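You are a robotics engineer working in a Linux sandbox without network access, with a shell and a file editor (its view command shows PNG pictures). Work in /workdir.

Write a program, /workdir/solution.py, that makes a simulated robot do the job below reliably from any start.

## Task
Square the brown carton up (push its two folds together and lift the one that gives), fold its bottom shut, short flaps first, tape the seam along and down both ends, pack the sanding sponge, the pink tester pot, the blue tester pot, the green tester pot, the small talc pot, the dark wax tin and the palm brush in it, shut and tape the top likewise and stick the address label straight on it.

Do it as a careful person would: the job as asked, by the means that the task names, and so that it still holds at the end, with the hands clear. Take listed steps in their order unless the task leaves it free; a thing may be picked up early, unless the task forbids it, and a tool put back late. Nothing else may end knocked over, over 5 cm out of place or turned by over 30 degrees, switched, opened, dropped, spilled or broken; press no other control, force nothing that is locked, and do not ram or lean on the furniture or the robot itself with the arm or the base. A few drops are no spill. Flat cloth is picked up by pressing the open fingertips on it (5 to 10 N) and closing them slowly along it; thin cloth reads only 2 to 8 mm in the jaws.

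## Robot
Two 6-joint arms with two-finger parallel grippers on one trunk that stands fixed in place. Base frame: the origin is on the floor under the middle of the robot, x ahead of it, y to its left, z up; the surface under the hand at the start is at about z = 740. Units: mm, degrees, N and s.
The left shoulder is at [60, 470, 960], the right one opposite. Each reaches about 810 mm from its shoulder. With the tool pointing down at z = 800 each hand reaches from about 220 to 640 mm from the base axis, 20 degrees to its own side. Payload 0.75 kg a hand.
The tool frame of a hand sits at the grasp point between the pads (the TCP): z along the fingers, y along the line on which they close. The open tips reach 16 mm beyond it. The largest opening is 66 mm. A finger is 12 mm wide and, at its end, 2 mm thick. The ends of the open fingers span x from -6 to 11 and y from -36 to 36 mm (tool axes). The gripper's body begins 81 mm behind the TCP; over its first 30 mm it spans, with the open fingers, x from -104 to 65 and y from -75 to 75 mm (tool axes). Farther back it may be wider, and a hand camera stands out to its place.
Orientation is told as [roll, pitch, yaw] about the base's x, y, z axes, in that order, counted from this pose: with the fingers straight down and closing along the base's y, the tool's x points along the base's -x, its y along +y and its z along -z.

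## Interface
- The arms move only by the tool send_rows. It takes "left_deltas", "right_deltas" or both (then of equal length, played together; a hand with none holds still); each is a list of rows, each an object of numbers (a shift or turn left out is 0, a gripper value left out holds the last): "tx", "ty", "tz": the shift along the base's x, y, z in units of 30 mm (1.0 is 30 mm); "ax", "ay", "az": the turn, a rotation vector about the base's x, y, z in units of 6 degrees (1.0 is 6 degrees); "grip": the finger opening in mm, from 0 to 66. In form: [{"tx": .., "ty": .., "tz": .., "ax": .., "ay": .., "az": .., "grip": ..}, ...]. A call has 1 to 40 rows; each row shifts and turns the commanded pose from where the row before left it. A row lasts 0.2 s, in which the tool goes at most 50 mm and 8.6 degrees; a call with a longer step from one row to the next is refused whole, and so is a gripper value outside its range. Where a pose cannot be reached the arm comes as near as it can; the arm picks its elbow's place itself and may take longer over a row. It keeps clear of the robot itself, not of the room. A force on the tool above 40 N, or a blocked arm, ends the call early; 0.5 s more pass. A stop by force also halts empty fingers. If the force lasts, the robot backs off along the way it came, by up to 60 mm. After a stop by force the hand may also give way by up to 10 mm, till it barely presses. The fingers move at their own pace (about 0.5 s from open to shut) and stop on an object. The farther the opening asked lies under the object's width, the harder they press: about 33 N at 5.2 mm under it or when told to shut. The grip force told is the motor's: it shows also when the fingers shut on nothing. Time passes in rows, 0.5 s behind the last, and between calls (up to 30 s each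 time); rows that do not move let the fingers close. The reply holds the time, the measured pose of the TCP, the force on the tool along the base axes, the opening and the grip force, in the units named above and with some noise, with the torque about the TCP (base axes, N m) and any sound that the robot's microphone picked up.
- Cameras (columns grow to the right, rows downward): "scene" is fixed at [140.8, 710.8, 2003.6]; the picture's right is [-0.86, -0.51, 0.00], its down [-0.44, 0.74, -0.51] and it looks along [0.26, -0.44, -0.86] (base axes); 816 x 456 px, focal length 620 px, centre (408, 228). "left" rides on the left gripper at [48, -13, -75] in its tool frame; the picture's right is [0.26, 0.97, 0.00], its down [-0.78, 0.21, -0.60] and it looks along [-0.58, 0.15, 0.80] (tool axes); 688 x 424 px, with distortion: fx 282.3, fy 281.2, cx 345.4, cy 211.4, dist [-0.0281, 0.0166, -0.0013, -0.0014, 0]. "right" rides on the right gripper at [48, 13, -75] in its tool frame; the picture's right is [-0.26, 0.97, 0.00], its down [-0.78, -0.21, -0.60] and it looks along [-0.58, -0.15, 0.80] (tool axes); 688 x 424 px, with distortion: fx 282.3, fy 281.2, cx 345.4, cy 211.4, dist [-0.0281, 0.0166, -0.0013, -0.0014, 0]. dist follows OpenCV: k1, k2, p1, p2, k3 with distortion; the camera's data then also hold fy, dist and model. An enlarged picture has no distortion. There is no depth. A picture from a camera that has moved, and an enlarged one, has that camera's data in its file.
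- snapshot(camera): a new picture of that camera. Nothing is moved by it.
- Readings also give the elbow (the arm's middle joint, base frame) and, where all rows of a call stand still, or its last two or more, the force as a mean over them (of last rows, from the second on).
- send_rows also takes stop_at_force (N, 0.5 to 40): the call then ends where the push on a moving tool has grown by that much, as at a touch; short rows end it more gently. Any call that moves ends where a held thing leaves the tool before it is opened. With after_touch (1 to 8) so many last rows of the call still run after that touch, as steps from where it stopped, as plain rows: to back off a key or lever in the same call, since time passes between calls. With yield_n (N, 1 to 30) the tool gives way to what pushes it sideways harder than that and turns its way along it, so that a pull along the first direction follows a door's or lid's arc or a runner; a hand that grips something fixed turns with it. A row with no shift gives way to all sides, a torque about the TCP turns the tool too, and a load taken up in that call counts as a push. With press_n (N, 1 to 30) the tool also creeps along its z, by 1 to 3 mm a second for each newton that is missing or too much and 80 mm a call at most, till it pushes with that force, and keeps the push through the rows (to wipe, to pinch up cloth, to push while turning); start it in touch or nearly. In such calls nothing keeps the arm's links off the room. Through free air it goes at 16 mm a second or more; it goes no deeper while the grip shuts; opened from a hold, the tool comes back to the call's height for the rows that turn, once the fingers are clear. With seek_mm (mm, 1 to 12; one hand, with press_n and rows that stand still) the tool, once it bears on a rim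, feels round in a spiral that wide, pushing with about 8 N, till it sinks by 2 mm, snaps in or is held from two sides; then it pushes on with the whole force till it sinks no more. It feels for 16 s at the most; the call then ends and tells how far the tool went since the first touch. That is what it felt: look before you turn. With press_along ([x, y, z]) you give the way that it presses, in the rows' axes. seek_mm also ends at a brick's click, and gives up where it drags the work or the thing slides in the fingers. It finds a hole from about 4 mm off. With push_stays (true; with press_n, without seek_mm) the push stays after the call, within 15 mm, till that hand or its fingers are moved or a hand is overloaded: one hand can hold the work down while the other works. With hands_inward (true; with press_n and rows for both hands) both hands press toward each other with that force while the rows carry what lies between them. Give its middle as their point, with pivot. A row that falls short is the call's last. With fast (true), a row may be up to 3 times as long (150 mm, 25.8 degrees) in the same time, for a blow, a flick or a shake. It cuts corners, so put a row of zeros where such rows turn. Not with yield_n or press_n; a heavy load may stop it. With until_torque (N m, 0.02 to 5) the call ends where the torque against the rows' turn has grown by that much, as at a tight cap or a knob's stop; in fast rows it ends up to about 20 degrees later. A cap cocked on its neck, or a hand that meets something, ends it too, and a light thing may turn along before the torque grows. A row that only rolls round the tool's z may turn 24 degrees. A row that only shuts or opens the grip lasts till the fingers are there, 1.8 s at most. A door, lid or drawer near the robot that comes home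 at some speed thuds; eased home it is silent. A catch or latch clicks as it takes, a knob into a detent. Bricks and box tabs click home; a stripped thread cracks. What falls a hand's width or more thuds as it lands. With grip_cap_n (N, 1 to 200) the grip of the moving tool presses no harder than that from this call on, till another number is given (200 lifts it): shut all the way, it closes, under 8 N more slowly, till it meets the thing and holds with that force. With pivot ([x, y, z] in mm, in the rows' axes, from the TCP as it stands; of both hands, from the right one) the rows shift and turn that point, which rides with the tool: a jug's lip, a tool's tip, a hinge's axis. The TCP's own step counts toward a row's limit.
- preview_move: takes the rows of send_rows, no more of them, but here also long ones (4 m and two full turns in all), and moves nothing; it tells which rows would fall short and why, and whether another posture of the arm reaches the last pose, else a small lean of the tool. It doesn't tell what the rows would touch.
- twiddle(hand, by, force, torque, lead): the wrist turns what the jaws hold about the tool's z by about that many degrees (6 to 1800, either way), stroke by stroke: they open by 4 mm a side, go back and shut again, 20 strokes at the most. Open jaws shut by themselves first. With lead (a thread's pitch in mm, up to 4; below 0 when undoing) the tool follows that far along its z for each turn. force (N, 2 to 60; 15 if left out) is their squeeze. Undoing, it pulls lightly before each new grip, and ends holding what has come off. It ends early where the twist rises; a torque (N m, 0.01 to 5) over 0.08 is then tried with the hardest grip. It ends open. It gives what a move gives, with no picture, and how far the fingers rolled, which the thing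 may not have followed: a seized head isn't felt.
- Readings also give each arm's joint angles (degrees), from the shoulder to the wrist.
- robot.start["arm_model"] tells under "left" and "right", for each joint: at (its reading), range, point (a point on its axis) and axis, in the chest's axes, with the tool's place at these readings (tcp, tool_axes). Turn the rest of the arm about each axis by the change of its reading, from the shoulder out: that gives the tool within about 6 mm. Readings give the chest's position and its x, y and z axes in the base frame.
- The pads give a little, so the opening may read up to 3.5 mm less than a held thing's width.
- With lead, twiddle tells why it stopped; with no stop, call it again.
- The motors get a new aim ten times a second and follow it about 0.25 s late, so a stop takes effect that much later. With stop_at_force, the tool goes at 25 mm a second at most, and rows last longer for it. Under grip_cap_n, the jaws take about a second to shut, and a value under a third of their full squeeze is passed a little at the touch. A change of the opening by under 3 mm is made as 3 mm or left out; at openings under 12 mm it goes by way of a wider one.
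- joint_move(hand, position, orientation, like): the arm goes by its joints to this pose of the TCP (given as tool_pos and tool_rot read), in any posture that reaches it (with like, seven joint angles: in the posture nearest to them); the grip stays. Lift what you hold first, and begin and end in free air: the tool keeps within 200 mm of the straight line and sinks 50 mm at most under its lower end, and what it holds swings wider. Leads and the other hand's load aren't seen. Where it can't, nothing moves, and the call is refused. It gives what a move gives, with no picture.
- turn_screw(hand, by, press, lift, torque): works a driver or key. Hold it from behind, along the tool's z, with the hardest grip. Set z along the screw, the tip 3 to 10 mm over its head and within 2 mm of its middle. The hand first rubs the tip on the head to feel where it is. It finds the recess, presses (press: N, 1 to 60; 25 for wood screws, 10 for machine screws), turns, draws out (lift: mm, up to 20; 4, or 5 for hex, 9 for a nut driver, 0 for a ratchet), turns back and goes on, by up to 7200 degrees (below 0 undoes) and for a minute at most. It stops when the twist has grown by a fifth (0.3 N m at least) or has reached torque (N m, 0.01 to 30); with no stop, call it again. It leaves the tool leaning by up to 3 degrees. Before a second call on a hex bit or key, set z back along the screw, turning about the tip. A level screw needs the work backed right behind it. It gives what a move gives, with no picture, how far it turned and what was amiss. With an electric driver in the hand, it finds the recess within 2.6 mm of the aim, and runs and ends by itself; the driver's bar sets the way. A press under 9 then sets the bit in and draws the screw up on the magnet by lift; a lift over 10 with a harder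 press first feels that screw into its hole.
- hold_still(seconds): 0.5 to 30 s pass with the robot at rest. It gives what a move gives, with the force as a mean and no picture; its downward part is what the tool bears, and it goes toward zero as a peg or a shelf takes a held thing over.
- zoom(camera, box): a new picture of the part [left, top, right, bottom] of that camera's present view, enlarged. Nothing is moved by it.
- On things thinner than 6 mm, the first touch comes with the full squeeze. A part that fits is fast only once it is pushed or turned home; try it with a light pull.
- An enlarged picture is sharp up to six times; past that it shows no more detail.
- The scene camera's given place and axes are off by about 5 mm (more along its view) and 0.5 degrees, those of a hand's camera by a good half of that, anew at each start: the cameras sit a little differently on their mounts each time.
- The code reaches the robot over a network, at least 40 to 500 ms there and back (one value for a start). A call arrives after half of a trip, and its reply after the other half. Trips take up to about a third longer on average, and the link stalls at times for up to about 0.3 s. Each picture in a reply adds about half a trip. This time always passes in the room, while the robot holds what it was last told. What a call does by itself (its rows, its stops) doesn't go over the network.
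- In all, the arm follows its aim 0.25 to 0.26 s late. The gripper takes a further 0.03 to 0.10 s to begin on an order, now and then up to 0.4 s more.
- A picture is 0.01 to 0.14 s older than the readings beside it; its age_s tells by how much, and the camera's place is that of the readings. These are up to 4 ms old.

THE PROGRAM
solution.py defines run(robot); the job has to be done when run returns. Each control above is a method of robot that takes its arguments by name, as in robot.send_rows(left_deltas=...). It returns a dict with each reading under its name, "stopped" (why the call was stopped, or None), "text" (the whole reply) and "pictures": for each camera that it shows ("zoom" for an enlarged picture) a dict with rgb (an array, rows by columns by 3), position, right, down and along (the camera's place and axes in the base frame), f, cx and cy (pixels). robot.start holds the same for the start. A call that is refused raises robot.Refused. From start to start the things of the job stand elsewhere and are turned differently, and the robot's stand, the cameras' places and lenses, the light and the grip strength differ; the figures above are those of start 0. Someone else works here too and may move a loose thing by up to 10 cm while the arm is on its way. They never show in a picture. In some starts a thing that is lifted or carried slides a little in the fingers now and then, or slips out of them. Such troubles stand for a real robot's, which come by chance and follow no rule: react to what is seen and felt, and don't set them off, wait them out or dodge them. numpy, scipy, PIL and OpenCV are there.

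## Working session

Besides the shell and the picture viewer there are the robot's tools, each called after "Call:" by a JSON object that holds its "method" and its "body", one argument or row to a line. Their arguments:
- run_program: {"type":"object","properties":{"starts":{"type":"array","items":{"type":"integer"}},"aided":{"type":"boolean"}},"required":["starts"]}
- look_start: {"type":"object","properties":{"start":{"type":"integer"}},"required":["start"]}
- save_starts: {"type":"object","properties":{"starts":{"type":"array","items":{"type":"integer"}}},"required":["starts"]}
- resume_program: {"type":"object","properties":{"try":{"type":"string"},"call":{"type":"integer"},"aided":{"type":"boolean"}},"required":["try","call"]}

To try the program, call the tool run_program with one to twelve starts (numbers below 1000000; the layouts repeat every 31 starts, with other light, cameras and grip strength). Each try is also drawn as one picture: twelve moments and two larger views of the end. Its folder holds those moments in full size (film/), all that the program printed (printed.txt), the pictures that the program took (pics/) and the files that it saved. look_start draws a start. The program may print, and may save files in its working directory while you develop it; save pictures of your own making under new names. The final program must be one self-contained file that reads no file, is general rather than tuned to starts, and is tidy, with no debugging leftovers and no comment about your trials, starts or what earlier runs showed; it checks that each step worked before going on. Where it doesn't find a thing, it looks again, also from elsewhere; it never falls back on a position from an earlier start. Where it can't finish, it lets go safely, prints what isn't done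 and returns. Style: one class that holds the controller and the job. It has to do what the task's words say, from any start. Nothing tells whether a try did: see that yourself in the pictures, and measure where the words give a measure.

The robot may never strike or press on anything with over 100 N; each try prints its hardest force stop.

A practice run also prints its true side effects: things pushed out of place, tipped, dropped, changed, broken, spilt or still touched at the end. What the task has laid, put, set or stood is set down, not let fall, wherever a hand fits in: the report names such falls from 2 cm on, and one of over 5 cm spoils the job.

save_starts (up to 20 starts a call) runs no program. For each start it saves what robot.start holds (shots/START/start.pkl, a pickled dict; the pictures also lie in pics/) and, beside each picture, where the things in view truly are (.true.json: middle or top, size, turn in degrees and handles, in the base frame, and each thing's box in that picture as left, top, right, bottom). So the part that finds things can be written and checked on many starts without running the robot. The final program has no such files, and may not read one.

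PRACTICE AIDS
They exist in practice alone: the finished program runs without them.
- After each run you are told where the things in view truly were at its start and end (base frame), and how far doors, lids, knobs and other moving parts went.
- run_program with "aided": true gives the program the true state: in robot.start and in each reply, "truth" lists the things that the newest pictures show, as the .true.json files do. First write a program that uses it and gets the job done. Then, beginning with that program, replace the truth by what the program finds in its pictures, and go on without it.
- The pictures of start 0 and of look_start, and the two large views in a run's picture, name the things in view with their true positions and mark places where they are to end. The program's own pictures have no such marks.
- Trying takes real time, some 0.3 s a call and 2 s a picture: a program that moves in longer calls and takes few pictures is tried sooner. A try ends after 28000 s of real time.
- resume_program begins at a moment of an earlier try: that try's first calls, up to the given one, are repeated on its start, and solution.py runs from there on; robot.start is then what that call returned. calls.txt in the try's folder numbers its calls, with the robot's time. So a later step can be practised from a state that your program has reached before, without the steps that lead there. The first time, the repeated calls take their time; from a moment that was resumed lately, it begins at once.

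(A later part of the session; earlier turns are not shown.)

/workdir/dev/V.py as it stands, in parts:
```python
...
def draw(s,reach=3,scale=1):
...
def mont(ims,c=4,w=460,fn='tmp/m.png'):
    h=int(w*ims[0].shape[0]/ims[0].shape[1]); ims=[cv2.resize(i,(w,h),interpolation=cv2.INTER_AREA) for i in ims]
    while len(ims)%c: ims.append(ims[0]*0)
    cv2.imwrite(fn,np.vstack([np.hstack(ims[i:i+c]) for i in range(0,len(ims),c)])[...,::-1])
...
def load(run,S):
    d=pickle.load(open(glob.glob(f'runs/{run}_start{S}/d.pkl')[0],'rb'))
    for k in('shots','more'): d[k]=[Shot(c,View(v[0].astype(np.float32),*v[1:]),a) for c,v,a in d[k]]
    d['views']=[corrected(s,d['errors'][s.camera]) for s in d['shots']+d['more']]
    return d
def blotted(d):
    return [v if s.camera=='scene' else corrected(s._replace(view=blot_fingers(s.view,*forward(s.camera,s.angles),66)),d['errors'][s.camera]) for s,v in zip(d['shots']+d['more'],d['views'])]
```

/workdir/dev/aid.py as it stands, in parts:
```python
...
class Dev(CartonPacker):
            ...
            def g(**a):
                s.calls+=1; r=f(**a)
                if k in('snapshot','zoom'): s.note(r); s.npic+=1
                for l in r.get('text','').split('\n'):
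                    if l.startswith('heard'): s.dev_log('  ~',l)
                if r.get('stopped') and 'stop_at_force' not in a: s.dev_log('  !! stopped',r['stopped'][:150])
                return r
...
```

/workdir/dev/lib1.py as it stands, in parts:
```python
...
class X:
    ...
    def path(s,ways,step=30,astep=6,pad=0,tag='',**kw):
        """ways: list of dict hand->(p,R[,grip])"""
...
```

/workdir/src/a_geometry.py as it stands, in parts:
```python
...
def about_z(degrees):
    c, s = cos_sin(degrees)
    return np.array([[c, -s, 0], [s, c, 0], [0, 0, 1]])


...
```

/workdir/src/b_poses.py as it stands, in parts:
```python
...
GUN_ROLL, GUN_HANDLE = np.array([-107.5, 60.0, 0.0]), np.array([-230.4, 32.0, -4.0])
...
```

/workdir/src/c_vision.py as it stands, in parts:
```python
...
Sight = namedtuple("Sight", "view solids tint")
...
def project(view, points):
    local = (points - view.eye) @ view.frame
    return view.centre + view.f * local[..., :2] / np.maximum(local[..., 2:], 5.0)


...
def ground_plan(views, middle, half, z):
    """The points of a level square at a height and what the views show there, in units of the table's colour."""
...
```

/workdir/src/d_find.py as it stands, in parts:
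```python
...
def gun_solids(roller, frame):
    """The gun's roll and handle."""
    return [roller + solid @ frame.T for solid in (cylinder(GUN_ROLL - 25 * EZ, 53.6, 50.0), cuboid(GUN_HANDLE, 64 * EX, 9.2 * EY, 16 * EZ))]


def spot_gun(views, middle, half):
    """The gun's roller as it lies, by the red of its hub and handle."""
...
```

```bash
cd /workdir; cut -c1-200 runs/078_start0/log.txt | grep -v "sc 0.[5-9].*err \[ *-\?[0-3]\. *-\?[0-3]\.\]"; echo; cut -c1-200 runs/078_start4/log.txt | grep -v "sc 0.[5-9].*err \[ *-\?[0-3]\. *-\?[0-3]\.\]" | head -48
```

```text
   0 === 0 find the things: call 1 real 1 cpu 0
 172 calibration [469.9 -45.1 -83.7  -0.4  -4.6  -3.3  -0.4   0.4  -0.4  -0.7  -0.4   2.7   0.1   0.   -0.1   1.1   0.2   0.   -3.    0.1   3.   -1.2  -2.1   1.4   0.1  -0.1  -0.    1.9   0.5   0.1  -
 201  tape gun [ 642. -384.] -6 sc 0.96 err [-3.  5.] 2.0
 228  label [ 565. -462.] 0 sc 0.54 err [-6. -1.] -91.0
 275  leaflet [699. 190.] 0 sc 0.46
 275  sanding sponge [510. 229.] -36 sc 1.08 err [-7. -2.] -39.0
 275  pink tester pot [476. 455.] 0 sc 0.65 err [-7. -1.] 
 275  blue tester pot [326. 319.] 0 sc 0.79 err [-5. -3.] 
 275  green tester pot [582. 429.] 0 sc 0.65 err [-10.  -0.] 
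 275  small talc pot [494. 341.] 0 sc 0.75 err [-5. -3.] 
 275  dark wax tin [386. 427.] 0 sc 0.73 err [-7. -1.] 
 275  palm brush [418. 249.] 0 sc 0.72 err [-8. -0.] 
 275 === 1 square the carton up: call 120 real 274 cpu 8
 299  sanding sponge [512. 229.] -42 sc 1.03 err [-5. -2.] -39.0
 315  . sanding sponge l [493. 247. 855.] err [-1.  2. -1.] F [ 0. -0. -6.] gap 0.0
 315  >> trouble p35 [476. -44. 742.] yaw -83 N+ tilt 3 th 2 
 315 !! LET GO <run_path>.Mishap: the sanding sponge is not in the hand ['square_up', 'relocate', 'pick', 'check_held']
 337  find v1 [470. -46.] -84 sk 2  sh 0.51 | [476. -44. 747.] yaw -84 N+ tilt 0 th 2 
 355  sanding sponge [598. 261.] -36 sc 1.02 err [-7. -2.] -34.0
 361  sanding sponge [600. 263.] -30 sc 0.96 err [-5. -0.] -34.0
 371  . sanding sponge l [577. 277. 849.] err [-2.  2. -7.] F [ 1. -0. -5.] gap 37.1
 371 relocate sanding sponge [598. 261. 765.] [530. 258. 765.] 28.78
 404  palm brush [418. 249.] 0 sc 0.77 err [-8. -0.] 
 407  palm brush [422. 255.] 0 sc 0.87 err [-4.  6.] 
 415  . palm brush l [417. 250. 873.] err [-1.  1. -1.] F [ 0.  0. -6.] gap 36.4
 415 relocate palm brush [418. 249. 783.] [398. 342. 783.] 37.93
 443  find v2 [470. -46.] -84 sk 2  sh 0.53 | [476. -44. 747.] yaw -84 N+ tilt 0 th 2 
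 449  approach v3 [470. -45.] -84 sk 2  sh 0.47 | [476. -44. 748.] yaw -84 N+ tilt 0 th 2 
 455  . dragged l [439. 116. 751.] err [-1. -2. -0.] F [ 7. -8.  6.] gap 0.0 r [ 447. -186.  753.] err [ 7. -4.  2.] F [11.  3.  6.] gap 0.0
 465  find v4 [443. -36.] -89 sk 2  sh 0.58 | [449. -35. 747.] yaw -89 N+ tilt 0 th 2 
 472  approach v5 [444. -36.] -89 sk 1  sh 0.42 | [449. -35. 747.] yaw -89 N+ tilt 0 th 2 
 479  . touch l [415. 178. 741.] err [6. 6. 1.] F [-3. 11.  8.] gap 0.0 r [ 420. -245.  740.] err [ 2. -1.  0.] F [ -6. -10.   4.] gap 0.0
 481  . 12 l [415. 178. 741.] err [6. 6. 1.] F [-3. 16.  8.] gap 0.0 r [ 421. -244.  741.] err [ 3. -0.  1.] F [ -6. -15.   1.] gap 0.0
 482  . 16 l [415. 178. 741.] err [6. 6. 1.] F [ 2. 18.  7.] gap 0.0 r [ 422. -244.  742.] err [ 4. -0.  2.] F [ -2. -18.   2.] gap 0.0
 484  . 20 l [415. 177. 741.] err [6. 5. 1.] F [-4. 24.  8.] gap 0.0 r [ 423. -244.  742.] err [ 5. -0.  2.] F [ -3. -21.   1.] gap 0.0
 486  . 23 l [415. 177. 741.] err [6. 5. 1.] F [-1. 26.  7.] gap 0.0 r [ 426. -244.  744.] err [ 8. -0.  4.] F [ -0. -25.   2.] gap 0.0
 486   !! stopped stopped in row 4 (right hand): the arm was blocked (hand on something outside); the commanded pose is now the measured one
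 487  >> trouble p59 [459. -35. 748.] yaw -89 N+ tilt 0 th 3 
 487 !! LET GO <run_path>.Mishap: stopped in row 4 (right hand): the arm was blocked (hand on something outside); the commanded pose is now the measured one ['square_up', 'push_folds', 'move', 'follow
 514  find v6 [449. -31.] -89 sk 2  sh 0.58 | [455. -30. 747.] yaw -89 N+ tilt 0 th 2 
 529  find v7 [449. -31.] -89 sk 2  sh 0.54 | [455. -30. 747.] yaw -89 N+ tilt 0 th 2 
 536  approach v8 [450. -31.] -89 sk 1  sh 0.40 | [455. -30. 747.] yaw -89 N+ tilt 0 th 2 
 543  . touch l [423. 184. 741.] err [6. 6. 1.] F [-5. 10. 10.] gap 0.0 r [ 422. -238.  741.] err [-0. -0.  1.] F [-4. -8.  2.] gap 0.0
 545  . 12 l [423. 183. 741.] err [6. 6. 1.] F [ 0. 13.  8.] gap 0.0 r [ 423. -239.  742.] err [ 1. -0.  2.] F [ -7. -14.   1.] gap 0.0
 546  . 16 l [423. 183. 741.] err [7. 6. 1.] F [-3. 20.  8.] gap 0.0 r [ 425. -238.  743.] err [ 3. -0.  3.] F [ -3. -17.   3.] gap 0.0
 548  . 20 l [423. 183. 741.] err [6. 6. 1.] F [-6. 25.  8.] gap 0.0 r [ 425. -238.  743.] err [ 3. -0.  3.] F [ -6. -22.   0.] gap 0.0
 550  . 23 l [424. 183. 741.] err [7. 5. 1.] F [-3. 26.  9.] gap 0.0 r [ 427. -238.  744.] err [5. 0. 4.] F [ -1. -24.   1.] gap 0.0
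 551  . 26 l [423. 183. 741.] err [6. 5. 1.] F [-8. 30.  8.] gap 0.0 r [ 428. -238.  744.] err [6. 0. 4.] F [ -3. -26.  -2.] gap 0.0
 551   !! stopped stopped in row 2 (left hand): the arm was blocked (hand on something outside); the commanded pose is now the measured one
 552  >> trouble p69 [465. -30. 748.] yaw -90 N+ tilt 0 th 3 
 552 !! LET GO <run_path>.Mishap: stopped in row 2 (left hand): the arm was blocked (hand on something outside); the commanded pose is now the measured one ['square_up', 'push_folds', 'move', 'follow'
 567 END real 592.44

   0 === 0 find the things: call 1 real 1 cpu 0
 195 calibration [361.1 -43.7 -74.5   0.4   0.8  -1.    0.1   0.2   0.1  -3.9  -0.3   2.8   0.1  -0.1   0.    0.9  -0.1   0.4  -3.4   1.4   0.9  -0.6   0.7   1.3  -0.1  -0.2  -0.1   1.9   0.    0.1  -
 267  label [ 445. -458.] 2 sc 0.54 err [1. 5.] -89.0
 329  leaflet [591. 194.] 0 sc 0.37
 329  sanding sponge [467. 435.] -30 sc 1.14 err [-8.  0.] 151.0
 329  pink tester pot [539. 265.] 0 sc 0.63 err [-8.  1.] 
 329  blue tester pot [539. 153.] 0 sc 0.80 err [-8.  2.] 
 329  green tester pot [317. 409.] 0 sc 0.79 err [-8. -1.] 
 329  small talc pot [241. 285.] 0 sc 0.72 err [-7.  0.] 
 329  dark wax tin [349. 255.] 0 sc 0.79 err [-7.  0.] 
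 329  palm brush [437. 241.] 0 sc 0.83 err [-13.   1.] 
 329 === 1 square the carton up: call 128 real 321 cpu 8
 352  blue tester pot [537. 153.] 0 sc 0.80 err [-10.   2.] 
 358  blue tester pot [541. 153.] 0 sc 0.81 err [-6.  2.] 
 368  . blue tester pot l [533. 155. 868.] err [-3.  1. -7.] F [ 2. -0. -6.] gap 41.9
 368 relocate blue tester pot [536.7 153.4 784. ] [383.7 368.4 784. ] 38.97
 409  dark wax tin [349. 255.] 0 sc 0.80 err [-7.  0.] 
 417  dark wax tin [351. 255.] 0 sc 0.85 err [-5.  0.] 
 427  . dark wax tin l [349. 258. 859.] err [0. 3. 2.] F [ 0.  0. -6.] gap 51.1
 427 relocate dark wax tin [348.7 255.4 766. ] [335.7 272.4 766. ] 38.96
 463  find v1 [360. -44.] -75 sk 2  sh 0.53 | [367. -46. 747.] yaw -75 N+ tilt 0 th 2 
 471  approach v2 [361. -42.] -75 sk 2  sh 0.29 | [367. -46. 747.] yaw -75 N+ tilt 0 th 2 
 476   !! stopped stopped in row 4 (left hand): the force on the tool passed its limit at 41 N (the readings are from after the stop); the commanded pose is now the mea
 478  >> trouble p45 [369. -47. 747.] yaw -75 N+ tilt 0 th 2 
 478 !! LET GO <run_path>.Mishap: stopped in row 4 (left hand): the force on the tool passed its limit at 41 N (the readings are from after the stop); the commanded  ['square_up', 'drag_flat', 'move',
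 504  find v3 [362. -45.] -75 sk 2  sh 0.56 | [368. -47. 747.] yaw -75 N+ tilt 0 th 2 
 520  find v4 [362. -45.] -75 sk 2  sh 0.58 | [368. -47. 747.] yaw -75 N+ tilt 0 th 2 
 528  approach v5 [363. -44.] -75 sk 2  sh 0.39 | [369. -47. 748.] yaw -75 N+ tilt 0 th 2 
 532   !! stopped stopped in row 5 (left hand): the force on the tool passed its limit at 40 N (the readings are from after the stop); the commanded pose is now the mea
 534  >> trouble p55 [372. -47. 747.] yaw -76 N+ tilt 0 th 2 
 534 !! LET GO <run_path>.Mishap: stopped in row 5 (left hand): the force on the tool passed its limit at 40 N (the readings are from after the stop); the commanded  ['square_up', 'drag_flat', 'move',
 560  find v6 [365. -45.] -76 sk 2  sh 0.58 | [371. -48. 747.] yaw -76 N+ tilt 0 th 2 
 578  find v7 [365. -46.] -76 sk 2  sh 0.58 | [371. -48. 747.] yaw -76 N+ tilt 0 th 2 
 585  approach v8 [365. -45.] -76 sk 2  sh 0.36 | [371. -48. 747.] yaw -76 N+ tilt 0 th 2 
 593  . dragged l [392. 117. 752.] err [-8. -4.  1.] F [-9.  3. 14.] gap 0.0 r [ 404. -182.  752.] err [ 4. -2.  1.] F [-12. -10.  22.] gap 0.0
 610  find v9 [398. -34.] -89 sk 2  sh 0.60 | [405. -37. 747.] yaw -89 N+ tilt 0 th 2 
 621  approach v10 [399. -35.] -88 sk 2  sh 0.57 | [405. -37. 747.] yaw -89 N+ tilt 0 th 2 
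 629   !! stopped stopped in row 4 (right hand): the force on the tool passed its limit at 40 N (the readings are from after the stop); the commanded pose is now the me
 630  >> trouble p71 [405. -37. 747.] yaw -89 N+ tilt 0 th 2 
 630 !! LET GO <run_path>.Mishap: stopped in row 4 (right hand): the force on the tool passed its limit at 40 N (the readings are from after the stop); the commanded ['square_up', 'push_folds', 'move'
 647 END real 659.13
```

```bash
cd /workdir; for r in 078_start0 078_start6 078_start19 078_start4 077_start9 077_start1 075_start9 074_start9 073_start9 068_start9 062_start9; do d=runs/$r; echo $r $(tail -1 $d/calls.txt) npics $(ls $d/pics/*.png 2>/dev/null| wc -l) first $(stat -c %y $(ls -tr $d/pics/*.png | head -1) | cut -c12-19) last $(stat -c %y $(ls -tr $d/pics/*.png | tail -1) | cut -c12-19) dir $(stat -c %y $d | cut -c12-19); done; grep "===" runs/078_start6/log.txt runs/078_start19/log.txt; cut -c1-150 runs/078_start19/log.txt | head; cut -c1-170 runs/078_start6/log.txt | grep -v "sc 0.[5-9].*err \[ *-\?[0-3]\. *-\?[0-3]\.\]" | head -40; uptime
```

```text
078_start0 301 566.7 s send_rows npics 72 first 00:00:00 last 00:00:00 dir 06:45:19
078_start6 652 1500.2 s send_rows npics 167 first 00:00:00 last 00:00:00 dir 07:00:49
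078_start19 620 1516.3 s send_rows npics 152 first 00:00:00 last 00:00:00 dir 07:00:49
078_start4 295 646.6 s send_rows npics 74 first 00:00:00 last 00:00:00 dir 06:46:44
077_start9 82 119.2 s snapshot npics 28 first 00:00:00 last 00:00:00 dir 06:14:56
077_start1 87 124.6 s snapshot npics 28 first 00:00:00 last 00:00:00 dir 06:14:57
075_start9 513 951.2 s snapshot npics 10 first 00:00:00 last 00:00:00 dir 06:01:34
074_start9 494 928.3 s zoom npics 12 first 00:00:00 last 00:00:00 dir 05:54:13
073_start9 414 790.8 s zoom npics 25 first 00:00:00 last 00:00:00 dir 05:41:14
068_start9 227 412.8 s send_rows npics 9 first 00:00:00 last 00:00:00 dir 05:02:14
062_start9 177 332.0 s snapshot npics 7 first 00:00:00 last 00:00:00 dir 04:24:04
runs/078_start6/log.txt:   0 === 0 find the things: call 1 real 1 cpu 0
runs/078_start6/log.txt:1314 === 1 square the carton up: call 545 real 1339 cpu 30
runs/078_start19/log.txt:   0 === 0 find the things: call 1 real 1 cpu 0
   0 === 0 find the things: call 1 real 1 cpu 0
 198 calibration [298.4   4.1 -74.1   1.2  -1.1  -0.5  -0.1  -0.1  -0.1  -2.6  -2.3   0.5   0.1  -0.1   0.1  -0.5  -0.1   0.1   0.7   1.8  -0.4   1.1 
 408 calibration [297.6   3.1 -74.    0.9  -1.3  -0.4  -0.1  -0.   -0.1  -3.3  -2.    0.7   0.2  -0.1   0.1  -0.4  -0.1  -0.    0.7   1.8  -0.3   0.7 
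 656 calibration [297.2   3.7 -74.1   1.2  -1.3  -1.   -0.   -0.   -0.2  -3.   -2.5  -0.1   0.2  -0.1   0.1  -0.3   0.1  -0.    0.7   1.8  -0.3   1.  
 656  >> trouble p62 no box
 656 !! LET GO <run_path>.Mishap: the flat carton is not to be seen ['survey', 'find_flat_carton']
 819 calibration [297.2   4.5 -74.2  -0.1  -0.7   0.1  -0.   -0.1  -0.3  -2.3  -2.1  -1.2   0.2  -0.2   0.1  -0.4   0.    0.    0.7   1.8  -0.3   0.4 
1033 calibration [297.6   4.6 -73.9   0.3  -0.8  -0.3  -0.1  -0.1  -0.   -2.1  -1.2   0.2   0.2  -0.2   0.   -0.5  -0.2   0.2   0.8   1.8  -0.3   1.1 
1260 calibration [297.7   2.8 -74.    0.4  -1.5   0.5  -0.1  -0.1  -0.1  -2.7  -1.4   0.2   0.3  -0.2   0.   -0.4   0.1  -0.3   0.7   2.   -0.2   0.7 
1260  >> trouble p123 no box
   0 === 0 find the things: call 1 real 1 cpu 0
 172 calibration [316.1 -93.7 -67.7  -0.3   1.4   0.6   0.4   0.1   0.1   1.6   0.8   1.2  -0.1   0.1  -0.    0.4  -0.1   0.1  -2.1   1.   -0.5  -2.3   1.1   2.5  -0.1  -
 204  tape gun [ 492. -439.] -8 sc 0.95 err [-1.  6.] 2.0
 238  label [ 446. -517.] -4 sc 0.44 err [-1. -0.] -94.0
 290  leaflet [542. 155.] 0 sc 0.46
 290  sanding sponge [458. 412.] 6 sc 0.98 err [-5. -6.] 6.0
 290  blue tester pot [432. 294.] 0 sc 0.57 err [-4. -4.] 
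 290  palm brush [386. 172.] 0 sc 0.47 err [-10.  -6.] 
 319  palm brush [390. 176.] 0 sc 0.49 err [-6. -2.] 
 373  palm brush [390. 182.] 0 sc 0.46 err [-6.  4.] 
 373  >> trouble p41 [320. -92. 742.] yaw -68 N+ tilt 3 th 2 
 373 !! LET GO <run_path>.Mishap: the palm brush is not to be seen ['survey', 'find_good', 'search']
 395  find v1 [315. -93.] -68 sk 2  sh 0.36 | [320. -92. 747.] yaw -68 N+ tilt 0 th 2 
 572 calibration [317.8 -91.7 -67.2   1.8   2.1   0.    0.3  -0.1   0.3   1.9   1.3   0.2  -0.1   0.1  -0.    0.2  -0.1   0.2  -2.    1.   -0.5  -2.5  -0.    4.5  -0.2  -
 764 calibration [318.4 -92.  -67.2   1.7   1.9   0.    0.3  -0.1   0.3   1.9   1.4   0.5  -0.    0.1  -0.    0.2  -0.2   0.1  -2.1   1.   -0.5  -3.1  -0.1   4.1  -0.2  -
 988 calibration [317.4 -91.3 -67.2   1.4   2.1   0.2   0.4  -0.    0.3   2.1   1.2  -0.   -0.1   0.1  -0.    0.3  -0.1   0.1  -2.1   1.   -0.5  -2.8  -0.4   4.   -0.3  -
 988  >> trouble p105 no box
 988 !! LET GO <run_path>.Mishap: the flat carton is not to be seen ['survey', 'find_flat_carton']
1011  find v2 [316. -93.] -68 sk 2  sh 0.35 | [320. -92. 747.] yaw -68 N+ tilt 0 th 2 
1188 calibration [317.4 -91.  -67.1   1.7   2.   -0.    0.3  -0.1   0.4   2.3   2.   -0.4   0.    0.   -0.    0.2  -0.1   0.2  -2.    1.   -0.5  -2.9  -1.    4.1  -0.3  -
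1226  tape gun [ 500. -432.] -4 sc 0.91 err [3. 5.] 2.0
1314  leaflet [541. 161.] 0 sc 0.45
1314  sanding sponge [455. 418.] 6 sc 1.06 err [-8. -0.] 6.0
1314  blue tester pot [431. 298.] 0 sc 0.58 err [-5. -0.] 
1314  green tester pot [263. 188.] 0 sc 0.72 err [-4. -1.] 
1314  small talc pot [325. 370.] 0 sc 0.63 err [-6. -1.] 
1314  palm brush [389. 174.] 0 sc 0.61 err [-7. -4.] 
1314 === 1 square the carton up: call 545 real 1339 cpu 30
1339  palm brush [387. 184.] 0 sc 0.76 err [-9.  6.] 
1345  palm brush [391. 186.] 0 sc 0.82 err [-5.  8.] 
1354  . palm brush l [387. 183. 871.] err [-0. -1. -3.] F [ 0. -1. -6.] gap 36.1
1354 relocate palm brush [387.3 183.6 783. ] [343.  232.6 783. ] 37.46
1384  find v3 [318. -91.] -67 sk 2  sh 0.44 | [320. -92. 747.] yaw -68 N+ tilt 0 th 2 
1391  approach v4 [316. -91.] -67 sk 2  sh 0.27 | [320. -92. 747.] yaw -68 N+ tilt 0 th 2 
1396   !! stopped stopped in row 4 (right hand): the force on the tool passed its limit at 40 N (the readings are from after the stop); the commanded pose is now the me
1398  >> trouble p148 [321. -91. 748.] yaw -66 N+ tilt 2 th 2 
1398 !! LET GO <run_path>.Mishap: stopped in row 4 (right hand): the force on the tool passed its limit at 40 N (the readings are from after the stop); the commanded ['sq
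1423  find v5 [320. -92.] -67 sk 2  sh 0.43 | [322. -93. 747.] yaw -68 N+ tilt 0 th 2 
1439  find v6 [320. -92.] -67 sk 2  sh 0.42 | [322. -93. 752.] yaw -68 N+ tilt 3 th 2 
1446  approach v7 [318. -92.] -67 sk 2  sh 0.28 | [322. -93. 747.] yaw -68 N+ tilt 0 th 2 
 07:01:20 up 14:55,  0 users,  load average: 0.07, 0.09, 0.07
```

```bash
cd /workdir; sed -n 14,17p runs/078_start0/log.txt | cut -c1-120; for s in 0 4 6 19; do grep calib runs/078_start$s/log.txt | head -1 | sed 's/  */ /g' | cut -c70-; done; sed -n 128,140p runs/078_start0/calls.txt | tr '\n' ';'; python3 -c "import mujoco" 2>&1 | tail -1
cat > tmp/g.py <<'E'
import sys; sys.path.insert(0,'dev'); exec(open('dev/V.py').read())
ims=[]
for S in (9,1,13):
    d=load('077',S); V=blotted(d); t=d['truth']['red tape gun']; g=spot_gun(V,np.array(t['centre'],float),260); print(t['centre'],t['yaw'],g)
    pts,plan=ground_plan(V,np.array(t['centre'],float),170,790); im=cv2.resize((plan*90).clip(0,255).astype(np.uint8),None,fx=3,fy=3)
    for sol in gun_solids(g.place,about_z(g.yaw)):
        q=((sol[:,:2]-pts[0,0,:2])/2*3+1)[:,::-1]; cv2.polylines(im,[cv2.convexHull(q.round().astype(np.int32))],True,(0,255,0),1)
    ims.append(im)
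mont(ims,3,500)
E
python3 tmp/g.py
```

```text
 299  sanding sponge [512. 229.] -42 sc 1.03 err [-5. -2.] -39.0
 304  sanding sponge [514. 231.] -36 sc 0.99 err [-3. -0.] -39.0
 315  . sanding sponge l [493. 247. 855.] err [-1.  2. -1.] F [ 0. -0. -6.] gap 0.0
 315  >> trouble p35 [476. -44. 742.] yaw -83 N+ tilt 3 th 2 
 -0.4 2.7 0.1 0. -0.1 1.1 0.2 0. -3. 0.1 3. -1.2 -2.1 1.4 0.1 -0.1 -0. 1.9 0.5 0.1 -5.9 0. -1.7] [0.3 0.4 0.4 0.4 0.5 0.5 0.4 0.3 0.4 0.4 0.5 0.4 0.5 0.5 0.7]
 2.8 0.1 -0.1 0. 0.9 -0.1 0.4 -3.4 1.4 0.9 -0.6 0.7 1.3 -0.1 -0.2 -0.1 1.9 0. 0.1 -3.2 -0.8 -3.9] [0.3 0.3 0.4 0.3 0.5 0.4 0.3 0.6 0.5 0.4 0.4 0.4 0.5 0.5 0.4]
1.2 -0.1 0.1 -0. 0.4 -0.1 0.1 -2.1 1. -0.5 -2.3 1.1 2.5 -0.1 -0.4 -0. 1.9 0.3 0.1 -4.3 -1.3 1. ] [0.2 0.4 0.4 0.4 0.3 0.3 0.4 0.4 0.3 0.3 0.4 0.3 0.4 0.4 0.3]
2.3 0.5 0.1 -0.1 0.1 -0.5 -0.1 0.1 0.7 1.8 -0.4 1.1 1.4 2.6 -0.2 0.1 0. 0.4 0.1 -0.8 0.9 1.6 3. ] [0.3 0.3 0.3 0.1 0.2 0.2 0.3 0.3 0.4 0.3 0.2 0.2 0.3 0.3 0.4]
128 299.3 s send_rows;129 299.5 s snapshot;130 299.8 s zoom;131 302.8 s send_rows;132 303.6 s send_rows;133 304.5 s send_rows;134 304.7 s snapshot;135 306.3 s send_rows;136 307.3 s send_rows;137 308.6 s send_rows;138 309.5 s send_rows;139 313.4 s send_rows;140 315.1 s send_rows;[460.0, -226.0, 769.0] 2.0 Found(place=array([ 582.94, -286.24,  771.  ]), yaw=np.float64(-8.700191439833151), score=0.7527812719345093)
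[410.0, -376.0, 769.0] 2.0 Found(place=array([ 554.78, -433.33,  771.  ]), yaw=np.float64(-5.823251708620835), score=0.9774894714355469)
[511.0, -226.0, 769.0] 2.0 Found(place=array([ 644.47, -285.9 ,  771.  ]), yaw=np.float64(-6.024017625187581), score=0.990181565284729)
```

View /workdir/tmp/m.png

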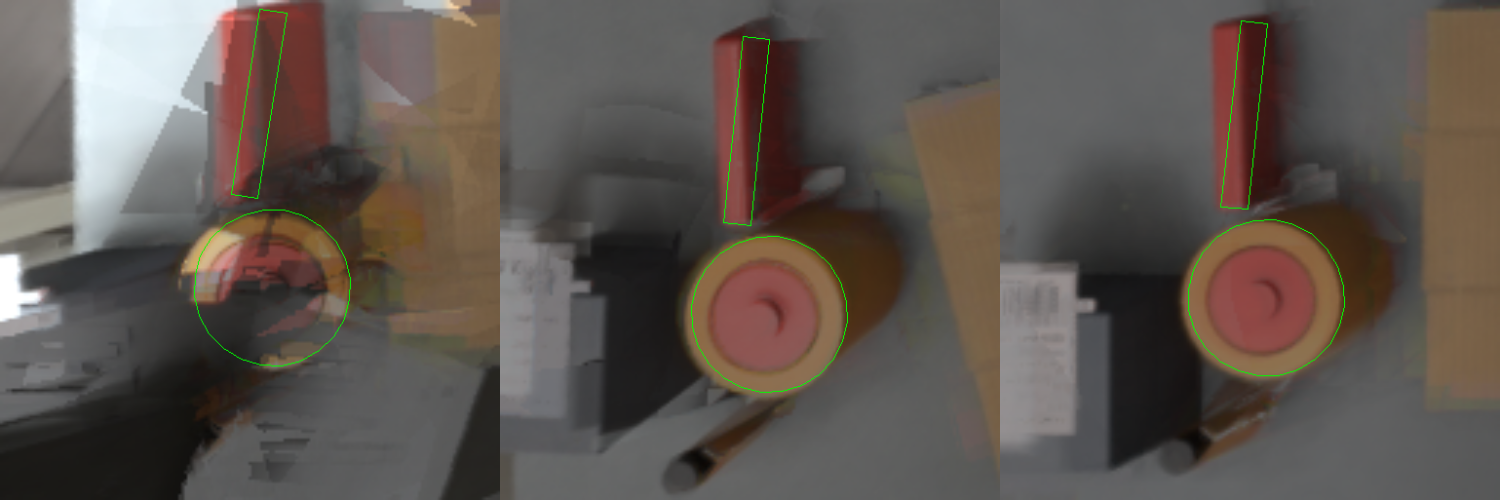

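```bash
cd /workdir; cat > tmp/g.py <<'E'
import sys; sys.path.insert(0,'dev'); exec(open('dev/V.py').read())
ims=[]
for S in (1,13):
    d=load('077',S); V=blotted(d); t=d['truth']['red tape gun']; g=spot_gun(V,np.array(t['centre'],float),260)
    roll=g.place+about_z(g.yaw)@GUN_ROLL; P=roll-about_z(2)@GUN_ROLL
    for k,v in enumerate(V):
        s=Sight(v,gun_solids(P,about_z(2)),brownness); q=project(v,np.vstack(s.solids)); lo,hi=q.min(0),q.max(0)
        if (lo>0).all() and (hi<v.rgb.shape[1::-1]).all() and np.ptp(q,axis=0).max()>110:
            c=((lo+hi)/2).astype(int); h=int((hi-lo).max()/2+15); im=np.pad(draw(s,8),((300,300),(300,300),(0,0)))[c[1]+300-h:c[1]+300+h,c[0]+300-h:c[0]+300+h]; ims.append(cv2.resize(im,(400,400)))
mont(ims[:8],4,400)
E
python3 tmp/g.py
```

```text
(no output)
```

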